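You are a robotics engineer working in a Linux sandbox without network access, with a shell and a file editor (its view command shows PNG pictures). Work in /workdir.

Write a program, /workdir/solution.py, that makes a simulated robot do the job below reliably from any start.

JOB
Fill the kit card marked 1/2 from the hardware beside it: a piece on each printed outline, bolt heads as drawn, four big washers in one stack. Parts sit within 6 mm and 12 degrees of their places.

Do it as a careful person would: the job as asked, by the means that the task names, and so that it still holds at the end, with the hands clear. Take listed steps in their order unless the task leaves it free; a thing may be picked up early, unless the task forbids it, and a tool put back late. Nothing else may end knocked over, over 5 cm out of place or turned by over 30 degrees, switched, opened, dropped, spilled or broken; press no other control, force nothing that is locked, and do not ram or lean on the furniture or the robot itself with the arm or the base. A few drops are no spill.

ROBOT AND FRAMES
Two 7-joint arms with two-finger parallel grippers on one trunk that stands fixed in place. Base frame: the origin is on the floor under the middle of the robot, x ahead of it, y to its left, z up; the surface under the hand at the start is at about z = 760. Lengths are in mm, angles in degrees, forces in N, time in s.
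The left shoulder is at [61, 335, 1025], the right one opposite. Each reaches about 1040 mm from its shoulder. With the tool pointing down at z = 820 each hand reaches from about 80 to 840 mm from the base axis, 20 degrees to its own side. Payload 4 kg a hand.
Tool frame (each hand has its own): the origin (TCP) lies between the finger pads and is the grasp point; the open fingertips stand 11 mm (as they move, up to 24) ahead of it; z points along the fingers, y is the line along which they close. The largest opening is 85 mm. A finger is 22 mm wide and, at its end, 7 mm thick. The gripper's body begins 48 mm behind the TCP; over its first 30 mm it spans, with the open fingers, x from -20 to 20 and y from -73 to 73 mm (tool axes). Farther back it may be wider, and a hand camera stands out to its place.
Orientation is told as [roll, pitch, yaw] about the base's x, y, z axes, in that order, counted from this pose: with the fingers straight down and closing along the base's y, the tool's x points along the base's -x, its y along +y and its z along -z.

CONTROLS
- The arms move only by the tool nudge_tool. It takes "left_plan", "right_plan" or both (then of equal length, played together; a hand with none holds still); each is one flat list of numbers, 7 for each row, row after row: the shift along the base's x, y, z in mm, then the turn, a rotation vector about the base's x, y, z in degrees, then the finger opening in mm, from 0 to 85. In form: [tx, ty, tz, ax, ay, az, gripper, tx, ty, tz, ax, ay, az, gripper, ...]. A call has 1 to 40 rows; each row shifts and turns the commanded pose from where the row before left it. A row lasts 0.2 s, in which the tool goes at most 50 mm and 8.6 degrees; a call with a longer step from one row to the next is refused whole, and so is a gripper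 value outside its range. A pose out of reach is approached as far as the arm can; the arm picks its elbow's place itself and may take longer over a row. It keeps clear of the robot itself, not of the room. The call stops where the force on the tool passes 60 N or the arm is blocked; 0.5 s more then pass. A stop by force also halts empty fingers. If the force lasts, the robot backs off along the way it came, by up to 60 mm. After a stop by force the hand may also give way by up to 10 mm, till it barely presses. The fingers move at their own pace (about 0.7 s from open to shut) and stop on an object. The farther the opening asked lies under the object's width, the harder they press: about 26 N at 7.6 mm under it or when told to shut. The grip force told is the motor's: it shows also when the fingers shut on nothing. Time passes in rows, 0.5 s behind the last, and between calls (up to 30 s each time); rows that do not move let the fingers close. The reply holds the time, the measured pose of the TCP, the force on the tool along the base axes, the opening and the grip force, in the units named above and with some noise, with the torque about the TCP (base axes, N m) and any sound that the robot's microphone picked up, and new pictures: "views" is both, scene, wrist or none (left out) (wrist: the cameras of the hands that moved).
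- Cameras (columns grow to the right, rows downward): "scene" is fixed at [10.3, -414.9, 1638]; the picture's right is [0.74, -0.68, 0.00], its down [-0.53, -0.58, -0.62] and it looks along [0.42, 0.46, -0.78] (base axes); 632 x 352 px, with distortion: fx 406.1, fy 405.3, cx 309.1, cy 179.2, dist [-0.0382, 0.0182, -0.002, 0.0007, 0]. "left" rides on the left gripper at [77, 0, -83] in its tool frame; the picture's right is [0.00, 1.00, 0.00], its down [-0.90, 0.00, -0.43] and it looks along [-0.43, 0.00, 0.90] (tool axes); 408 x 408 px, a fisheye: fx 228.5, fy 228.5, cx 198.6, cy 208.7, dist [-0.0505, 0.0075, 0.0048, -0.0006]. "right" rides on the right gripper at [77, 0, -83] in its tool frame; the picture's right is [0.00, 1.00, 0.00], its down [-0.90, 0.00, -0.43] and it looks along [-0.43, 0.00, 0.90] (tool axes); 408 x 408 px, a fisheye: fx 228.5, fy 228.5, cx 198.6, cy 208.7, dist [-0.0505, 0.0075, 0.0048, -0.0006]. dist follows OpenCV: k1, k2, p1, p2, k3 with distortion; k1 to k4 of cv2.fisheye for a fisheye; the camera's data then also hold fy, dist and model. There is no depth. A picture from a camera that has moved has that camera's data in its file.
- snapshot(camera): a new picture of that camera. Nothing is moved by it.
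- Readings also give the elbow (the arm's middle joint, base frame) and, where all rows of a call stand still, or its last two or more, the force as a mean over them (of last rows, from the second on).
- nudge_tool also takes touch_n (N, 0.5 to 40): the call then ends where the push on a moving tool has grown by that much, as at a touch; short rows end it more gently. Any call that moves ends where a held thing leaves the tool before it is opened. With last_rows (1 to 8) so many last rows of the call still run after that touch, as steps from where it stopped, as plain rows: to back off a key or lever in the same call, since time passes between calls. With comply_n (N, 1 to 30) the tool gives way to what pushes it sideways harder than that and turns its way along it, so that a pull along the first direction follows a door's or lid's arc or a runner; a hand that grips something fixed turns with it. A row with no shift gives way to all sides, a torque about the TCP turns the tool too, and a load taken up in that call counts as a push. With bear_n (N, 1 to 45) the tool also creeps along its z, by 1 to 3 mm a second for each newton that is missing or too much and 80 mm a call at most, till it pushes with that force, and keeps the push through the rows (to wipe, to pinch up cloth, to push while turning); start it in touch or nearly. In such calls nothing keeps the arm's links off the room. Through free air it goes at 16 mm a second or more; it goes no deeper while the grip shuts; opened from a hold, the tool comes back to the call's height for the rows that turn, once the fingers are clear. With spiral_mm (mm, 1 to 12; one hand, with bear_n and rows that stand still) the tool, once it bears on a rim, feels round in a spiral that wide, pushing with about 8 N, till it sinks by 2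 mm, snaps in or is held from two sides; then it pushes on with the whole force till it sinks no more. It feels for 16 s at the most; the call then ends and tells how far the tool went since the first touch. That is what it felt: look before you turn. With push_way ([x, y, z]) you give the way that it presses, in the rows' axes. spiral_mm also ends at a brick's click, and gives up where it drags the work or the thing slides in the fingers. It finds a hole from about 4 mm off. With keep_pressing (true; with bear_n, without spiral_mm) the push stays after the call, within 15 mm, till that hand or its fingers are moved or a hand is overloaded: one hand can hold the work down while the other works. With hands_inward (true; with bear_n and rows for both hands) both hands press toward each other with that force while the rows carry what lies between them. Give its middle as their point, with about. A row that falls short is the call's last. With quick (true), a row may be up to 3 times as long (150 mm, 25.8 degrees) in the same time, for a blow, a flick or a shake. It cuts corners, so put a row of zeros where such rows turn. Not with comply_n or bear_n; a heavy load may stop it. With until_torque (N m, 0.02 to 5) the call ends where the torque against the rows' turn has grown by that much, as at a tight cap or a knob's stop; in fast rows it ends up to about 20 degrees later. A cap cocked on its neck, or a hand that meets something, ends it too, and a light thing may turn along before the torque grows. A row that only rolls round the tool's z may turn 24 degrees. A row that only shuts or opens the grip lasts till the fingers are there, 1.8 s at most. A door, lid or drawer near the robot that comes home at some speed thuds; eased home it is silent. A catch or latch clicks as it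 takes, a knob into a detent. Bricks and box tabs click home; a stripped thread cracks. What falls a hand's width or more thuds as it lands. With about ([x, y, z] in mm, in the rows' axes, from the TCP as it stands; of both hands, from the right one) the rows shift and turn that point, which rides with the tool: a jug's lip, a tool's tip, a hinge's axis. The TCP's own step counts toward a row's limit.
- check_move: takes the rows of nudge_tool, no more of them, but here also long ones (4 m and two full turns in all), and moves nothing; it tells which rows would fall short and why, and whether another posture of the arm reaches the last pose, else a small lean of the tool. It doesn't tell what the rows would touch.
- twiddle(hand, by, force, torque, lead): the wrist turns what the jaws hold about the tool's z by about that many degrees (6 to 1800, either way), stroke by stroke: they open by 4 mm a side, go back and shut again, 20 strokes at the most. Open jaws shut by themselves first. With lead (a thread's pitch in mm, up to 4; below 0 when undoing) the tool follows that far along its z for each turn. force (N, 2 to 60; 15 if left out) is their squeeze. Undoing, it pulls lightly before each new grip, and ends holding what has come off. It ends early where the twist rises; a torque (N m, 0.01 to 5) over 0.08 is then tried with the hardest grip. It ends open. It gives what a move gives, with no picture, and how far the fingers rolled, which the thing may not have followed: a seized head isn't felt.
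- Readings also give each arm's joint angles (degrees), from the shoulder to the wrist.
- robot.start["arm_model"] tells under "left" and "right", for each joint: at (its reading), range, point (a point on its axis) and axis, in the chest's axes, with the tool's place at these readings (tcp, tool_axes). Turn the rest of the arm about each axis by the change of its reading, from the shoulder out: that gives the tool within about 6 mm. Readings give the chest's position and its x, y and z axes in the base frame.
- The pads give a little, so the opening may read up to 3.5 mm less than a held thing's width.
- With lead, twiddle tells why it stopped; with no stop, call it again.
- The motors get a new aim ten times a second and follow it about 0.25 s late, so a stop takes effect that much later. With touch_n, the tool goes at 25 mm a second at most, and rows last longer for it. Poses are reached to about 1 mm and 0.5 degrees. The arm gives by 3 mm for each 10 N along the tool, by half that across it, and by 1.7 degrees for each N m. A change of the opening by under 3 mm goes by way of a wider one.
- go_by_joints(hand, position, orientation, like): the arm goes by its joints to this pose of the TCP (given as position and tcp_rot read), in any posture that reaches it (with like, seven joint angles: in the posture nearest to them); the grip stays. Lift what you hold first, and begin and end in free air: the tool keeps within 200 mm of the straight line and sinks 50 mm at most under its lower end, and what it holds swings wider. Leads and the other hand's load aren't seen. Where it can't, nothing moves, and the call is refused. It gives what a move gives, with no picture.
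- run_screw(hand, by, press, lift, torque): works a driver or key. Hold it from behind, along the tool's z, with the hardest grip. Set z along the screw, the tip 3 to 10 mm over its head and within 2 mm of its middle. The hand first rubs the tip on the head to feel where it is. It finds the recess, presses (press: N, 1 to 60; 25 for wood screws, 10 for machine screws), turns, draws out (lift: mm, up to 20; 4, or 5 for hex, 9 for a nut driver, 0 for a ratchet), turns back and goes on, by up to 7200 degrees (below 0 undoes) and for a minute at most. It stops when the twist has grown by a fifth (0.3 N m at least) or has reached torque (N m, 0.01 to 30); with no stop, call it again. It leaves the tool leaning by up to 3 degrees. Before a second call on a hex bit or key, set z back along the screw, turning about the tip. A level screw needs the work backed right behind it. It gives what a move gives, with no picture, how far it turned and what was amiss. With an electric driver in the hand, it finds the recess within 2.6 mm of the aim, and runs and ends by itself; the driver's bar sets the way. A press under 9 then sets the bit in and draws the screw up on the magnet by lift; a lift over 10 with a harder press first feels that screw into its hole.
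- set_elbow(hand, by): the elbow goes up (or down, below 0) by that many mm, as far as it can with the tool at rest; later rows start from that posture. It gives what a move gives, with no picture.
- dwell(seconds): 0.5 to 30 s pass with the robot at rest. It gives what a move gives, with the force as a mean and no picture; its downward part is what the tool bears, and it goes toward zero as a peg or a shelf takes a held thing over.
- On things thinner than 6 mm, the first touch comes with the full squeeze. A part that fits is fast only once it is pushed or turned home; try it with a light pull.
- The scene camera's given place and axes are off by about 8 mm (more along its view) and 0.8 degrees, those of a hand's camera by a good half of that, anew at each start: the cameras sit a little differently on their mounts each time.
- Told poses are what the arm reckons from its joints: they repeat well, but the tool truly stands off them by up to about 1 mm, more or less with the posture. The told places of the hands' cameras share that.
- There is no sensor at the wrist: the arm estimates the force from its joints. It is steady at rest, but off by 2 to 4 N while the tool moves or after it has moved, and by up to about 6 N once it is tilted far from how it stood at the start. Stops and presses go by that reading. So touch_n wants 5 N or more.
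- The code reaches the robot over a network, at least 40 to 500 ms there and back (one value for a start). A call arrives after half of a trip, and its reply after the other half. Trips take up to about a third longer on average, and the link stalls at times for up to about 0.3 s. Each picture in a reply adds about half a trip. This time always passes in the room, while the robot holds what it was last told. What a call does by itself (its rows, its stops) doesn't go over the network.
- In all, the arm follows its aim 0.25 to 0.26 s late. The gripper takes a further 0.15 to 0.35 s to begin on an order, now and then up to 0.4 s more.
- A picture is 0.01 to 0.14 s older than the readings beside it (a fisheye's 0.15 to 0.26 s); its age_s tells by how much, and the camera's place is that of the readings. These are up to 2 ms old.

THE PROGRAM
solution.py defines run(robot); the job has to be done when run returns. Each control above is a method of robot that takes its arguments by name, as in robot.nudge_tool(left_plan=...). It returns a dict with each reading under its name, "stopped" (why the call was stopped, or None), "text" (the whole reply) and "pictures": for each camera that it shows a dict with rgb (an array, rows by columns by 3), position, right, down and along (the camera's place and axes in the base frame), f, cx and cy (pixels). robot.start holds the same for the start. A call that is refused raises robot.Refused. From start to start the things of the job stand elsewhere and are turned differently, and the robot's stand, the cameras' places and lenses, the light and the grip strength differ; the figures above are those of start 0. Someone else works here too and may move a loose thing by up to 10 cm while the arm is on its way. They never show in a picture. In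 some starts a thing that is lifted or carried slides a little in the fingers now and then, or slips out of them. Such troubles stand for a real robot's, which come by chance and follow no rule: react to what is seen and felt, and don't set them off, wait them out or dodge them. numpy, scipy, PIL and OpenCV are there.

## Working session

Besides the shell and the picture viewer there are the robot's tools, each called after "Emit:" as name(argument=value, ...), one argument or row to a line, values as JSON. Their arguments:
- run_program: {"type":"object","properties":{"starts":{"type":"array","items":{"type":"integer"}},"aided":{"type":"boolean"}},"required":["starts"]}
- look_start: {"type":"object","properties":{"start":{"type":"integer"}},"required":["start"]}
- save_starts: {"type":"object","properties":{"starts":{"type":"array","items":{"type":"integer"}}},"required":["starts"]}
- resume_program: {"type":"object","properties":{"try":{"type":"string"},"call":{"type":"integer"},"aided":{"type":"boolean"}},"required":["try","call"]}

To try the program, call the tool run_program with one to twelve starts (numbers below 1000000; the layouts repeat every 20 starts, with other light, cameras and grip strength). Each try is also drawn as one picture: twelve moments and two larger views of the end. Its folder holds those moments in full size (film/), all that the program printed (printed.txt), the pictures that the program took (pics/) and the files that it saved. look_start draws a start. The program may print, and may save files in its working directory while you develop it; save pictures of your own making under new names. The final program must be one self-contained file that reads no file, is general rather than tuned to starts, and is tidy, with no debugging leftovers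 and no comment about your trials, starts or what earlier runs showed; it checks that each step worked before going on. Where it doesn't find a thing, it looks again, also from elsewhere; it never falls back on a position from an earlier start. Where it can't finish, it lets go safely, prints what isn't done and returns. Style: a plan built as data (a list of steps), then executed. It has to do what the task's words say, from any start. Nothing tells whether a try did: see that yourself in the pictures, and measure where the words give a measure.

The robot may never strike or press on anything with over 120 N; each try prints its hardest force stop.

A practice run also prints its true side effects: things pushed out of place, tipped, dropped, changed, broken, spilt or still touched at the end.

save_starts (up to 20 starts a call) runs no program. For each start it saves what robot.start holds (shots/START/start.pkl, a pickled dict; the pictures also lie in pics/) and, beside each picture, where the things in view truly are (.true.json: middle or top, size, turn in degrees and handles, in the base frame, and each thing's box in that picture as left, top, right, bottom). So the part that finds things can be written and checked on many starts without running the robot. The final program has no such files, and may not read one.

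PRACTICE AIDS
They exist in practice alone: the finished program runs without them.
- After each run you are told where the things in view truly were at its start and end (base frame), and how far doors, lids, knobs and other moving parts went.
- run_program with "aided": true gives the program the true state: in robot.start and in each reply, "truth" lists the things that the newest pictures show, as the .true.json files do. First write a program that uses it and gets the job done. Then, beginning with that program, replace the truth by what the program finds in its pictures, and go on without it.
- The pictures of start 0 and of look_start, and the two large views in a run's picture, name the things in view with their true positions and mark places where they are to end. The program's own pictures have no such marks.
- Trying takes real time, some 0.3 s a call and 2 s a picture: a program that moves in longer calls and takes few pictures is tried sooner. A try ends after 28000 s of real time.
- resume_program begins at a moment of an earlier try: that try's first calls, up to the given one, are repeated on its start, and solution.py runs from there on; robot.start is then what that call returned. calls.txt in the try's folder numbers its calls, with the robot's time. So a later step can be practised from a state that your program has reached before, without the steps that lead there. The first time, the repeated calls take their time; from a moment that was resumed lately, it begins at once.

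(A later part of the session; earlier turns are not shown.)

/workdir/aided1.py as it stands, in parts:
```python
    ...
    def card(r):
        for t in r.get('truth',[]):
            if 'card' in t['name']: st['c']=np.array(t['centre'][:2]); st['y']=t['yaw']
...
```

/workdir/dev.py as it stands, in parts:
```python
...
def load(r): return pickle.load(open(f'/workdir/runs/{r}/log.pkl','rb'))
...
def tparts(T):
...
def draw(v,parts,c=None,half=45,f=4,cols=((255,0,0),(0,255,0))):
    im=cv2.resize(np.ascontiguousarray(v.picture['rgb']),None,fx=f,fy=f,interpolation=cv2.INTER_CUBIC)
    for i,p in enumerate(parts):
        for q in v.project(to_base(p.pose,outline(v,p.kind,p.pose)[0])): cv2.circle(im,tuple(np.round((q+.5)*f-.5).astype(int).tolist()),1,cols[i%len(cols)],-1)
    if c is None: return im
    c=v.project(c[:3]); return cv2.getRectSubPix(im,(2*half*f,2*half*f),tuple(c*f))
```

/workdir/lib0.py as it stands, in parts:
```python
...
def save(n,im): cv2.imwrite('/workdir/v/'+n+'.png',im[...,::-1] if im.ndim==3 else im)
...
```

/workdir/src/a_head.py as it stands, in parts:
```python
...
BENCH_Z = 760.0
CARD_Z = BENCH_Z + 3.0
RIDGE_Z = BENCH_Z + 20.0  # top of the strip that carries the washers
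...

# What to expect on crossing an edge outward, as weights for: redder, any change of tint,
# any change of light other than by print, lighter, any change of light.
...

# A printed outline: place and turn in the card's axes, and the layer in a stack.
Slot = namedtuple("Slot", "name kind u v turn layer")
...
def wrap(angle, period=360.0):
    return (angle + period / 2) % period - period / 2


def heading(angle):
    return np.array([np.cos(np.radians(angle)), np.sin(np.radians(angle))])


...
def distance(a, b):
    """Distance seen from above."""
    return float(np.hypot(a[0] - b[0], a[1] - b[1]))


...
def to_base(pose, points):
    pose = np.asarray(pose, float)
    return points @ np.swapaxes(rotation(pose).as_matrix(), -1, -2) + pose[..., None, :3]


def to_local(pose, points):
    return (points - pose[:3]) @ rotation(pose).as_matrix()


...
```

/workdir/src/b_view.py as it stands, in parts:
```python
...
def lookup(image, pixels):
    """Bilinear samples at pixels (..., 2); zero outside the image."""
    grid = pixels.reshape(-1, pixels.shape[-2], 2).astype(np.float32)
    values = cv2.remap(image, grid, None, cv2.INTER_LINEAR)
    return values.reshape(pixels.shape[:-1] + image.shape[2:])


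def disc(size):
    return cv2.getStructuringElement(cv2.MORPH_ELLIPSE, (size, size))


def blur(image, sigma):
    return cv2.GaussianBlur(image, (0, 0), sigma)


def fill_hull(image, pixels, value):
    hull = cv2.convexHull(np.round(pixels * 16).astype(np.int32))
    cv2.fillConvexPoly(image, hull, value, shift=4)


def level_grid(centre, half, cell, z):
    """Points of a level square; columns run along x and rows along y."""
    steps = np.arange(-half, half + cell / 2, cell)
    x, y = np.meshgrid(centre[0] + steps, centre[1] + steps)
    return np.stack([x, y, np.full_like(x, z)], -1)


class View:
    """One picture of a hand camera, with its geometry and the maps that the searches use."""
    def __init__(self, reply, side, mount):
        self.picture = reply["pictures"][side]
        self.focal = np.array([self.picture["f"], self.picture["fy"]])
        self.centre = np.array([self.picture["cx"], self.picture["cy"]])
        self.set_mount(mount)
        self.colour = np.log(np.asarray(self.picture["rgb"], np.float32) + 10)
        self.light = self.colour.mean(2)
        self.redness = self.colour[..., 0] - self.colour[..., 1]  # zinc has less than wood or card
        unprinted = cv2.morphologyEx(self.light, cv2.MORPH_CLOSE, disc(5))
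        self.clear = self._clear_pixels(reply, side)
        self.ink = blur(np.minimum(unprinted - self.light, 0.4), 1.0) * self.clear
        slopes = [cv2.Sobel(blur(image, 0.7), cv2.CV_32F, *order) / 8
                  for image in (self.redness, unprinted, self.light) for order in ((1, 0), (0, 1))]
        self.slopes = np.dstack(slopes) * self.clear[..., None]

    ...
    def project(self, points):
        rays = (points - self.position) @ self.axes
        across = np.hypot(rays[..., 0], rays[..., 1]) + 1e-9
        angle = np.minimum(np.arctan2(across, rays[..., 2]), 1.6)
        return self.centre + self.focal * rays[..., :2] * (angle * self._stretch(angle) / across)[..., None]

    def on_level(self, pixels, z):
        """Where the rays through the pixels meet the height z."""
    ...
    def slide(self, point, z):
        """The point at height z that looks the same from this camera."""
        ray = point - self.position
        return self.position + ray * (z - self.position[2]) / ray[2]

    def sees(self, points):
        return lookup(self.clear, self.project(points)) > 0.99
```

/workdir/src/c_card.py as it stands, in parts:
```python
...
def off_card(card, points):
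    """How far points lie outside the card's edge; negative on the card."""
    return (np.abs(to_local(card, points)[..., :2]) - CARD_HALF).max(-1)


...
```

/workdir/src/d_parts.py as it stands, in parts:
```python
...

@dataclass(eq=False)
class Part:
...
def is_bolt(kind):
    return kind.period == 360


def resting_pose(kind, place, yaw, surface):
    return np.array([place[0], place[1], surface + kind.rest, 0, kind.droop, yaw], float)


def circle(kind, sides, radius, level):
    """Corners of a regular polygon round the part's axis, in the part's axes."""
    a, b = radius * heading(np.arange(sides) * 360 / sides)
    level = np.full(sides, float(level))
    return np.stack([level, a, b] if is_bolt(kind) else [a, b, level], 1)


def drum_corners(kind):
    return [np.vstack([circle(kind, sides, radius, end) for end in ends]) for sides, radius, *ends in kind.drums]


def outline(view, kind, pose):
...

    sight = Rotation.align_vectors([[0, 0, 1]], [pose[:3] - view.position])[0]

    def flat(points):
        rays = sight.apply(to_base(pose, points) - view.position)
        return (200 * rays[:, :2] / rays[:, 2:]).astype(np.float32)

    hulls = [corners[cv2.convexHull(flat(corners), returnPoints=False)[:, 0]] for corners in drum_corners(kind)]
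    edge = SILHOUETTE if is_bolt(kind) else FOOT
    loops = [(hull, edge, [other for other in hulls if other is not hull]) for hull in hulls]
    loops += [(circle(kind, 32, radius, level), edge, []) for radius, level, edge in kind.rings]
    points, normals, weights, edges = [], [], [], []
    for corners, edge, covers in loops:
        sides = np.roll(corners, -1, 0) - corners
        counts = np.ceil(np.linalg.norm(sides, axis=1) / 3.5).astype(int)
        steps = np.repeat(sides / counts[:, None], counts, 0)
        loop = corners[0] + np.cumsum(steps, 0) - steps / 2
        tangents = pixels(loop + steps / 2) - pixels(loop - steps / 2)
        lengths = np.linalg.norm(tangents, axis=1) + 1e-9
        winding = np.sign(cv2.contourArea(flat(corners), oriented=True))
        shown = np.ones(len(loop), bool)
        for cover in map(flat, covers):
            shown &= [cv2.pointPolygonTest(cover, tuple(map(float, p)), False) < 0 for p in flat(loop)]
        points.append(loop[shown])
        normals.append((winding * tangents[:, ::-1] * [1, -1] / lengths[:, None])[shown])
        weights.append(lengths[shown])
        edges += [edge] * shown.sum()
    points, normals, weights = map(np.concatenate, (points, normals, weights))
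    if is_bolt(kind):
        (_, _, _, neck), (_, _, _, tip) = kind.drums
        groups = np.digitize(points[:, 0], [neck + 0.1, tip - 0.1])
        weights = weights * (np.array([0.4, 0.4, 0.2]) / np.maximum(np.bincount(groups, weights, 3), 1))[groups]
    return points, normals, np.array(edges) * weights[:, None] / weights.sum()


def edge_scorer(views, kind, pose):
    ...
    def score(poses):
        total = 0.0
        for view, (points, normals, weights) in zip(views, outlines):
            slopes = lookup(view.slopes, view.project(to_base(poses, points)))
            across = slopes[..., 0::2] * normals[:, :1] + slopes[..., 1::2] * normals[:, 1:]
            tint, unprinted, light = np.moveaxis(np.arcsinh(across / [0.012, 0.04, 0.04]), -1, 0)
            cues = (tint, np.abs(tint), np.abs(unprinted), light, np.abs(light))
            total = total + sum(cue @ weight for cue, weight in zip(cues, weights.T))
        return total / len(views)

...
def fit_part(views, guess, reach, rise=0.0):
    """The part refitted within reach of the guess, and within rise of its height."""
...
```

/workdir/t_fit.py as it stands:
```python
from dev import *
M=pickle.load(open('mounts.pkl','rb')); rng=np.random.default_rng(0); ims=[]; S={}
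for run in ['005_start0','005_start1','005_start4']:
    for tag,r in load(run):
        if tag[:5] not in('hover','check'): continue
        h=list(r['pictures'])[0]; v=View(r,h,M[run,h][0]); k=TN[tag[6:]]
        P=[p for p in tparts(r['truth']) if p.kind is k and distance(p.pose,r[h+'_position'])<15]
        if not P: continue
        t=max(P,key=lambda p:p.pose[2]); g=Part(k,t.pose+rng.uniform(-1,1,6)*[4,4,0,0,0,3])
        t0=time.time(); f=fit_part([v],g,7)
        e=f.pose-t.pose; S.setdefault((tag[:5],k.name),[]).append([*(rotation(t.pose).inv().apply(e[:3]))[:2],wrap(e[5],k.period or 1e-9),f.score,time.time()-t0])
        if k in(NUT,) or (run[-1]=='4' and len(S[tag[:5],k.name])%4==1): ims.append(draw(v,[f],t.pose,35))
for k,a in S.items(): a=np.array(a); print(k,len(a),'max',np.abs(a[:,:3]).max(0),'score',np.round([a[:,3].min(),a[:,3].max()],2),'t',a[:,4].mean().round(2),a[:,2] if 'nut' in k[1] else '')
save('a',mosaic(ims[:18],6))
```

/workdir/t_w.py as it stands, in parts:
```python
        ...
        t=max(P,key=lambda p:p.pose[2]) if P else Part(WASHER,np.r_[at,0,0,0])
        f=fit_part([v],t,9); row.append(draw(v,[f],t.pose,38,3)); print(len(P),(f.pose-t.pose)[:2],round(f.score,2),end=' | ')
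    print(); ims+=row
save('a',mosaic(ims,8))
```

View /workdir/v/a.png

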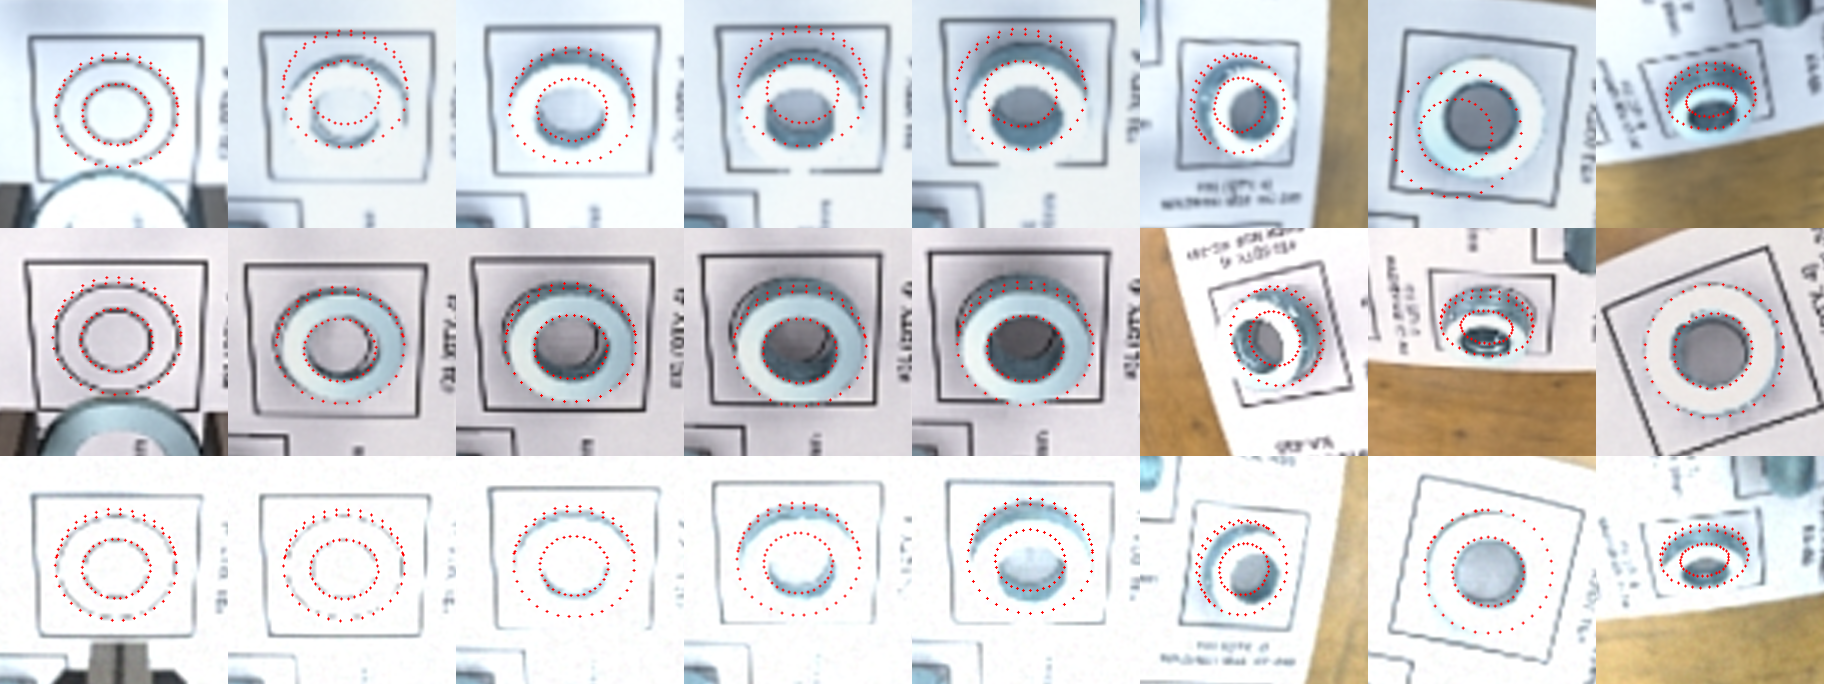

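```bash
cd /workdir; python3 - <<'E'
s=open('src/a_head.py').read()
a=s.index("# What to expect"); b=s.index("# A printed outline")
s=s[:a]+'''# What to expect on crossing an edge outward, as weights for: redder, lighter, and any change
# of light that is not a printed line.
UNSEEN = (0.0, 0.0, 0.0)
BORDER = (1.0, 0.0, 0.5)
HOLE = (-1.0, 0.0, 0.5)
LIGHTER = (0.0, 1.5, 0.0)
INTO_WALL = (-0.5, -1.0, 0.0)
OUT_OF_WALL = (0.5, 1.0, 0.0)

# drums: the convex pieces along a part's axis (a bolt's runs from head to tip), each as
#     (sides, corner radius, from, to).
# border: the kind of edge round the drums.
# rings: further circles, as (radius, height, edge on the camera's side, edge on the far side).
# rest, droop: height of the middle and slope of the axis of a part that lies on a flat surface.
# width, hold: size between the fingers, and where along a bolt they take it.
# period: the turn after which the part looks the same.
Kind = namedtuple("Kind", "name drums border rings rest droop width hold period")


def bolt(name, length, shank, head, head_height, droop, hold):
    neck = head_height - length / 2
    drums = ((6, head / np.sqrt(3), -length / 2, neck), (20, shank / 2, neck, length / 2))
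    rest = shank / 2 + length / 2 * np.sin(np.radians(droop)) - 0.2
    return Kind(name, drums, BORDER, (), rest, droop, shank, hold, 360)


THICK = bolt("thick bolt", 150, 16, 24, 10, droop=1.7, hold=-6)
HANDLE = bolt("handle bolt", 97.5, 12, 18, 7.5, droop=2, hold=-4.5)
STUBBY = bolt("stubby bolt", 42.5, 12, 18, 7.5, droop=5.5, hold=2)
NUT = Kind("lock nut", ((6, 13.9, -7.5, 4), (24, 11.4, 4, 7.5)), BORDER, ((7, 7.5, LIGHTER, LIGHTER),),
           rest=8, droop=0, width=24, hold=0, period=60)
WASHER = Kind("washer", ((32, 15.1, -1.5, 1.5),), UNSEEN, ((15.1, 1.5, BORDER, BORDER), (8.5, 1.5, HOLE, HOLE)),
              rest=1.5, droop=0, width=30, hold=0, period=30)


def stack(count):
    """Washers on the white card show by their darker walls. The pose is the top washer's."""
    foot = 1.5 - 3 * count
    rings = ((15.1, foot, OUT_OF_WALL, UNSEEN), (15.1, 1.5, INTO_WALL, (0.3, 0.0, 0.5)),
             (8.5, 1.5, (0.0, 0.5, 0.3), OUT_OF_WALL))
    return WASHER._replace(drums=((32, 15.1, foot, 1.5),), rings=rings, rest=-foot)


'''+s[b:]
open('src/a_head.py','w').write(s)
s=open('src/b_view.py').read()
s=s.replace("(self.redness, unprinted, self.light)","(self.redness, self.light, unprinted)")
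open('src/b_view.py','w').write(s)
s=open('src/d_parts.py').read()
a=s.index("    edge = SILH"); b=s.index("        sides = np.roll")
s=s[:a]+'''    loops = [(hull, kind.border, kind.border, [h for h in hulls if h is not hull]) for hull in hulls]
    loops += [(circle(kind, 32, radius, level), near, far, []) for radius, level, near, far in kind.rings]
    camera = to_local(pose, view.position)
    points, normals, weights, edges = [], [], [], []
    for corners, near, far, covers in loops:
'''+s[b:]
s=s.replace("        shown = np.ones(len(loop), bool)\n","        edge = np.where(((camera - loop) * loop)[:, :2].sum(1, keepdims=True) > 0, near, far)\n        shown = edge.any(1)\n")
s=s.replace("        edges += [edge] * shown.sum()\n","        edges.append(edge[shown])\n").replace("points, normals, weights = map(np.concatenate, (points, normals, weights))","points, normals, weights, edges = map(np.concatenate, (points, normals, weights, edges))").replace("np.array(edges) *","edges *")
s=s.replace("tint, unprinted, light =","tint, light, unprinted =").replace("(tint, np.abs(tint), np.abs(unprinted), light, np.abs(light))","(tint, light, np.abs(unprinted))")
s+='''def surface_points(part):
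    """Points all over a part, a few mm apart."""
    rings = [circle(part.kind, min(sides, 12), radius, level) for sides, radius, start, end in part.kind.drums
             for level in np.linspace(start, end, int((end - start) / 6) + 2)]
    return to_base(part.pose, np.vstack(rings))


def metal_pixels(view, card):
    """1 where the picture is greyer than the wooden bench or, on the card, greener than the card."""
    pixels = np.moveaxis(np.indices(view.light.shape)[::-1], 0, -1)
    ground = view.on_level(pixels, CARD_Z)
    near = (view.clear > 0) & (np.linalg.norm((ground - view.position)[..., :2], axis=-1) < 300)
    paper = off_card(card, ground) < 3
    warmth = blur(view.colour[..., 0] - view.colour[..., 2], 0.7)
    redness = blur(view.redness, 1.2)
    metal = np.zeros_like(near)
    if (near & ~paper).any():
        metal |= ~paper & (warmth < np.percentile(warmth[near & ~paper], 70) - 0.5)
    if (near & paper).any():
        metal |= paper & (redness < np.percentile(redness[near & paper], 55) - 0.05)
    return (metal & (view.clear > 0)).astype(np.uint8)


def likely_places(blob, grid, kind):
    """Where the kind's footprint covers a blob best, as (place, yaw); both ways round for a bolt."""
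    cell = grid[0, 1, 0] - grid[0, 0, 0]
    half = np.array([kind.drums[-1][3], kind.width / 2]) if is_bolt(kind) else np.full(2, kind.width / 2)
    if blob.sum() * cell ** 2 < half.prod():
        return []
    patch = level_grid((0, 0), cell * np.ceil((half[0] + 5) / cell), cell, 0.0)[..., :2]
    best = (0.3, None, None)
    for yaw in np.arange(0, 180, 250 / half[0]) if is_bolt(kind) else [0]:
        local = np.abs(patch @ np.stack([heading(yaw), heading(yaw + 90)], 1))
        outside = (local - half).max(-1) if is_bolt(kind) else np.abs(np.hypot(*local.T).T - half[0] + 3.5) - 3.5
        inside, band = outside < 0, (outside > 1.5) & (outside < 5) & (local.max(-1) > 8)
        kernel = (inside / inside.sum() - 0.5 * band / band.sum()).astype(np.float32)
        cover = cv2.filter2D(blob.astype(np.float32), -1, kernel, borderType=cv2.BORDER_CONSTANT)
        if cover.max() > best[0]:
            best = (cover.max(), grid[np.unravel_index(cover.argmax(), cover.shape)], yaw)
    _, place, yaw = best
    return [] if place is None else [(place, yaw + flip) for flip in ((0, 180) if is_bolt(kind) else (0,))]


def guesses_for(view, card, blob, grid):
    for kind in (THICK, HANDLE, STUBBY, NUT, WASHER):
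        for place, yaw in likely_places(blob, grid, kind):
            on_card = off_card(card, place) < 0
            for surface in [CARD_Z] if on_card else [BENCH_Z, RIDGE_Z] if kind is WASHER else [BENCH_Z]:
                look = stack(1) if kind is WASHER and on_card else kind
                yield Part(look, resting_pose(kind, view.slide(place, surface + kind.rest), yaw, surface))


def detect_parts(view, card, known=()):
    """The kit's parts in the picture, apart from the known ones. Heaps and bins are passed over."""
    cell = 1.5
    metal = metal_pixels(view, card)
    grid = level_grid(view.position, 1.35 * (view.position[2] - BENCH_Z), cell, BENCH_Z + 12)
    pixels = view.project(grid)

    def erase(part):
        cover = np.zeros_like(metal)
        for corners in drum_corners(part.kind):
            fill_hull(cover, view.project(to_base(part.pose, corners)), 1)
        metal[cv2.dilate(cover, disc(7)) > 0] = 0

    for part in known:
        erase(part)
    joined = cv2.morphologyEx(lookup(metal, pixels), cv2.MORPH_CLOSE, disc(3))
    count, labels, stats, _ = cv2.connectedComponentsWithStats(joined)
    parts = []
    for label in range(1, count):
        left, top, width, height, area = stats[label]
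        if not 120 < area * cell ** 2 < 7000:
            continue
        window = np.s_[max(top - 8, 0):top + height + 8, max(left - 8, 0):left + width + 8]
        for _ in range(4):
            blob = (labels[window] == label) & (lookup(metal, pixels[window]) > 0)
            fits = [fit_part([view], guess, 6) for guess in guesses_for(view, card, blob, grid[window])]
            fits = [fit for fit in fits if fit.score > SURE]
            if not fits:
                break
            parts.append(max(fits, key=lambda fit: (fit.score - 1) * max(fit.kind.drums[-1][3], 20) ** 0.5))
            erase(parts[-1])
    return parts


def bin_points(view):
    """Points that fill the blue and red bins, and what these hide."""
    grid = level_grid(view.position, 300, 3.0, BENCH_Z)
    pixels = view.project(grid)
    red, green, blue = np.moveaxis(lookup(view.colour, pixels), -1, 0)
    bins = ((blue - green > 0.35) | (red - green > 0.65)) & (lookup(view.clear, pixels) > 0.99)
    bins = cv2.morphologyEx(bins.astype(np.uint8), cv2.MORPH_OPEN, disc(9))
    rim = cv2.dilate(bins, disc(3)) > bins
    return np.vstack([grid[rim][::2] + [0, 0, height] for height in (30, 50, 70, 90)])


'''
s=s.replace("@dataclass(eq=False)","SURE = 1.4  # edge score from which a fit counts as a part\n\n\n@dataclass(eq=False)")
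open('src/d_parts.py','w').write(s)
s=open('t_w.py').read()
s=s.replace("f=fit_part([v],t,9);","F=[fit_part([v],Part(stack(n),resting_pose(stack(n),at,0,CARD_Z)),9) for n in (1,2,3,4)]; f=F[max(len(P),1)-1]; print(np.array([x.score for x in F]),end=' ');").replace("print(); ims","print(); ims")
open('t_w.py','w').write(s)
E
cat > t_det.py <<'E'
from dev import *
M=pickle.load(open('mounts.pkl','rb')); ims=[]
for run in ['005_start0','005_start1','005_start4']:
    for i,(tag,r) in enumerate(load(run)):
        if tag[:5] not in('surve','hover','final'): continue
        h=list(r['pictures'])[0]; v=View(r,h,M[run,h][0]); c=M[run,h][1]; t0=time.time()
        D=detect_parts(v,c); T=tparts(r['truth']); o=[]
        T2=[t for t in T if v.sees(surface_points(t)).all()]
        miss=[t.kind.name for t in T2 if not any(distance(t.pose,d.pose)<4 and d.kind.name==t.kind.name for d in D)]
        bad=[(d.kind.name,round(d.score,1),round(v.sees(surface_points(d)).mean(),1).item()) for d in D if not any(distance(t.pose,d.pose)<4 and d.kind.name==t.kind.name and (not is_bolt(d.kind) or abs(wrap(d.pose[5]-t.pose[5]))<8) for t in T)]
        if (miss and tag!='final') or bad or tag=='survey': print(run[4:],i,tag[:8],len(D),round(min([d.score for d in D]+[9]),1),'miss',miss,'bad',bad,round(time.time()-t0,1),bin_points(v)[:,0].min(initial=999).round() if tag=='survey' else '')
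        if tag=='survey' and len(ims)<8 and i%2 and run[-1]!='1': ims+=[draw(v,D,f=1),np.dstack([metal_pixels(v,c)*255]*3)]
save('a',mosaic(ims,4))
E
python3 t_fit.py | grep -E "nut|washer"; python3 t_w.py; python3 t_det.py
```

```text
('hover', 'lock nut') 6 max [1.1 0.7 1.6] score [2.6 2.9] t 0.07 [-0.6  0.4  1.6 -0.5  0.6  0.4]
('check', 'lock nut') 6 max [0.7 1.4 8.4] score [2.2 2.5] t 0.07 [-1.3 -3.4  0.2  8.4 -2.  -4.9]
('hover', 'washer') 12 max [0.4 1.4 2.9] score [1.7 3.7] t 0.01 
('check', 'washer') 11 max [7.  2.9 2.9] score [0.6 1.9] t 0.01 
[0.8 0.8 0.6 0.3] 0 [-0.5  0.3] 0.79 | [1.1 1.3 1.2 0.8] 1 [-0.9  0. ] 1.08 | [1.1 1.6 1.6 1.4] 2 [0.  0.1] 1.56 | [1.  1.5 1.8 1.7] 3 [-0.5  0.7] 1.77 | [0.9 1.4 1.8 1.9] 4 [0.1 0.3] 1.94 | [1.1 1.6 1.9 2. ] 4 [0.3 1. ] 2.05 | [1.1 1.2 1.3 1.4] 4 [0.4 0.6] 1.39 | [1.3 1.7 2.1 2.3] 4 [0.5 0.3] 2.29 | 
[0.8 0.7 0.4 0.4] 0 [0.5 0.2] 0.75 | [1.3 1.3 1.  0.7] 1 [-0.3 -1.5] 1.29 | [1.4 1.7 1.5 1.2] 2 [ 0.1 -1.6] 1.69 | [1.2 1.7 1.9 1.7] 3 [ 0.4 -1.8] 1.89 | [1.2 1.6 1.9 1.9] 4 [-0.4 -1.7] 1.89 | [1.1 1.5 1.8 1.9] 4 [-0.9 -1.6] 1.88 | [1.5 1.7 2.  2.2] 4 [-0.5 -1.7] 2.2 | [0.8 0.9 1.  1.1] 4 [-0.5 -1.7] 1.1 | 
[0.6 0.5 0.3 0.3] 0 [-0.4  0. ] 0.58 | [0.4 0.3 0.2 0.2] 0 [-0.4  0. ] 0.36 | [1.  1.1 0.8 0.5] 1 [-0.9 -0.7] 0.96 | [1.  1.3 1.3 1. ] 2 [-0.5 -0.7] 1.28 | [0.9 1.3 1.5 1.4] 3 [-1.1  0.1] 1.53 | [1.3 1.7 1.8 1.7] 3 [-2.1  0.3] 1.81 | [0.7 0.8 0.9 0.9] 3 [-1.7  0.4] 0.85 | [1.5 2.  2.1 1.8] 3 [-1.8  0.7] 2.12 | 
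start0 5 survey 4 2.0 miss [] bad [('lock nut', 2.0, 1.0)] 3.4 667.0
start0 6 survey 3 2.5 miss [] bad [] 2.7 655.0
start0 7 hover th 3 1.8 miss [] bad [('handle bolt', 2.1, 1.0)] 1.4 
start0 18 hover th 3 1.5 miss [] bad [('stubby bolt', 1.5, 1.0)] 1.5 
start0 40 final 9 1.9 miss ['stubby bolt'] bad [('washer', 1.9, 0.7)] 3.8 
start0 41 final 5 1.9 miss [] bad [('stubby bolt', 1.9, 1.0)] 3.2 
start0 42 final 3 1.5 miss ['stubby bolt'] bad [('thick bolt', 1.5, 1.0)] 1.8 
start0 47 survey 14 1.7 miss [] bad [('stubby bolt', 2.7, 1.0), ('handle bolt', 1.7, 1.0), ('handle bolt', 1.9, 1.0), ('stubby bolt', 2.2, 1.0)] 3.5 664.0
start0 48 survey 8 2.4 miss ['washer', 'washer'] bad [] 1.8 999.0
start0 49 hover st 10 1.6 miss ['lock nut'] bad [('stubby bolt', 1.7, 1.0), ('stubby bolt', 2.0, 1.0), ('stubby bolt', 1.6, 0.9), ('stubby bolt', 1.8, 0.7)] 3.3 
start0 71 hover st 8 1.4 miss [] bad [('stubby bolt', 1.5, 1.0), ('washer', 1.4, 0.4)] 1.5 
start0 115 hover bi 6 1.4 miss [] bad [('stubby bolt', 1.4, 0.3), ('stubby bolt', 1.4, 0.5)] 1.8 
start0 137 hover bi 6 1.4 miss [] bad [('stubby bolt', 1.8, 1.0), ('stubby bolt', 2.1, 1.0), ('stubby bolt', 1.5, 0.7), ('stubby bolt', 1.4, 1.0)] 1.8 
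start0 148 hover bi 5 1.5 miss [] bad [('stubby bolt', 2.0, 1.0), ('handle bolt', 1.7, 0.8), ('lock nut', 1.5, 1.0), ('washer', 1.5, 1.0)] 2.5 
start0 159 final 10 1.8 miss ['washer', 'washer', 'washer', 'washer'] bad [('lock nut', 1.8, 1.0)] 4.7 
start0 160 final 9 1.9 miss ['stubby bolt', 'washer', 'washer', 'washer', 'washer'] bad [('stubby bolt', 1.9, 1.0), ('handle bolt', 1.9, 1.0), ('stubby bolt', 2.1, 1.0)] 5.0 
start0 161 final 10 1.8 miss ['washer', 'washer', 'washer', 'washer'] bad [('lock nut', 2.7, 1.0)] 3.7 
start1 5 survey 3 2.6 miss [] bad [] 2.2 999.0
start1 6 survey 3 2.3 miss [] bad [] 1.7 999.0
start1 7 hover ha 3 2.5 miss ['thick bolt'] bad [('handle bolt', 2.5, 1.0), ('stubby bolt', 2.5, 1.0)] 3.6 
start1 18 hover th 3 1.5 miss [] bad [('stubby bolt', 1.5, 1.0)] 2.0 
start1 41 final 6 1.4 miss [] bad [('handle bolt', 1.4, 1.0), ('stubby bolt', 1.5, 0.9)] 3.1 
start1 42 final 3 1.6 miss ['thick bolt', 'stubby bolt', 'stubby bolt'] bad [('thick bolt', 1.6, 1.0)] 1.5 
start1 47 survey 13 2.1 miss [] bad [] 4.1 999.0
start1 48 survey 12 1.8 miss [] bad [('stubby bolt', 2.2, 1.0), ('handle bolt', 1.8, 1.0)] 2.9 999.0
start1 60 hover bi 7 1.9 miss ['washer'] bad [('stubby bolt', 1.9, 0.9)] 2.4 
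start1 71 hover bi 7 2.2 miss [] bad [('stubby bolt', 2.3, 1.0), ('stubby bolt', 2.4, 1.0)] 1.9 
start1 82 hover bi 7 1.8 miss ['stubby bolt'] bad [('handle bolt', 2.1, 1.0), ('stubby bolt', 1.8, 1.0), ('stubby bolt', 2.2, 1.0), ('stubby bolt', 2.4, 1.0), ('stubby bolt', 2.3, 1.0)] 2.2 
start1 93 hover bi 7 1.8 miss [] bad [('handle bolt', 2.1, 1.0), ('handle bolt', 2.0, 1.0), ('stubby bolt', 2.3, 1.0), ('handle bolt', 1.8, 1.0)] 2.9 
start1 104 hover bi 6 1.6 miss [] bad [('stubby bolt', 1.7, 1.0), ('stubby bolt', 1.6, 1.0)] 2.6 
start1 126 hover st 4 1.8 miss [] bad [('stubby bolt', 2.0, 0.8), ('stubby bolt', 1.8, 1.0)] 2.0 
start1 137 hover st 2 1.7 miss [] bad [('stubby bolt', 1.7, 0.9)] 2.8 
start1 159 final 10 2.1 miss ['washer', 'washer', 'washer', 'washer'] bad [('lock nut', 2.1, 1.0)] 3.4 
start1 160 final 11 1.4 miss ['washer', 'washer', 'washer', 'washer'] bad [('stubby bolt', 1.4, 0.9), ('thick bolt', 1.5, 1.0), ('lock nut', 2.4, 1.0)] 5.3 
start4 5 survey 4 1.6 miss [] bad [('lock nut', 1.6, 1.0)] 4.4 517.0
start4 6 survey 3 2.2 miss [] bad [] 2.8 508.0
start4 7 hover th 3 2.1 miss ['thick bolt'] bad [('thick bolt', 2.2, 1.0), ('handle bolt', 2.1, 1.0)] 2.0 
start4 18 hover th 3 1.7 miss ['thick bolt'] bad [('handle bolt', 2.1, 1.0), ('thick bolt', 1.7, 1.0)] 2.6 
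start4 40 final 9 1.9 miss [] bad [('stubby bolt', 2.5, 1.0)] 5.6 
start4 41 final 5 1.8 miss [] bad [('stubby bolt', 1.8, 1.0)] 3.0 
start4 47 survey 14 1.8 miss [] bad [('stubby bolt', 2.5, 1.0), ('handle bolt', 1.8, 1.0), ('stubby bolt', 2.5, 1.0), ('stubby bolt', 1.9, 1.0)] 5.3 524.0
start4 48 survey 12 1.6 miss [] bad [('stubby bolt', 2.2, 1.0), ('handle bolt', 2.1, 1.0)] 2.6 999.0
start4 60 hover st 12 1.4 miss [] bad [('washer', 2.2, 0.7), ('stubby bolt', 1.5, 1.0), ('stubby bolt', 1.8, 0.8), ('stubby bolt', 2.0, 1.0), ('stubby bolt', 2.0, 1.0), ('handle bolt', 1.5, 0.8), ('handle bolt', 1.4, 1.0), ('stubby bolt', 1.4, 0.5)] 3.9 
start4 71 hover st 5 1.4 miss [] bad [('handle bolt', 1.4, 0.9)] 2.6 
start4 115 hover bi 5 1.6 miss [] bad [('stubby bolt', 1.6, 0.9)] 1.2 
start4 126 hover bi 7 1.5 miss [] bad [('stubby bolt', 2.1, 1.0), ('stubby bolt', 1.5, 1.0), ('stubby bolt', 1.5, 0.8)] 1.9 
start4 137 hover bi 7 1.5 miss [] bad [('stubby bolt', 1.9, 1.0), ('handle bolt', 1.5, 1.0), ('stubby bolt', 1.9, 1.0), ('stubby bolt', 1.8, 1.0)] 2.7 
start4 148 hover bi 1 2.0 miss ['washer'] bad [] 0.2 
start4 159 final 13 1.4 miss ['washer', 'washer', 'washer'] bad [('stubby bolt', 1.4, 0.7), ('lock nut', 1.4, 1.0), ('handle bolt', 1.5, 0.9)] 5.6 
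start4 160 final 8 1.5 miss ['stubby bolt', 'stubby bolt', 'stubby bolt', 'washer', 'washer', 'washer'] bad [('handle bolt', 1.7, 1.0), ('stubby bolt', 1.5, 1.0), ('stubby bolt', 2.2, 1.0)] 3.5 
start4 161 final 10 1.5 miss ['washer', 'washer', 'washer'] bad [('lock nut', 2.0, 1.0), ('thick bolt', 1.5, 1.0)] 3.1 
```

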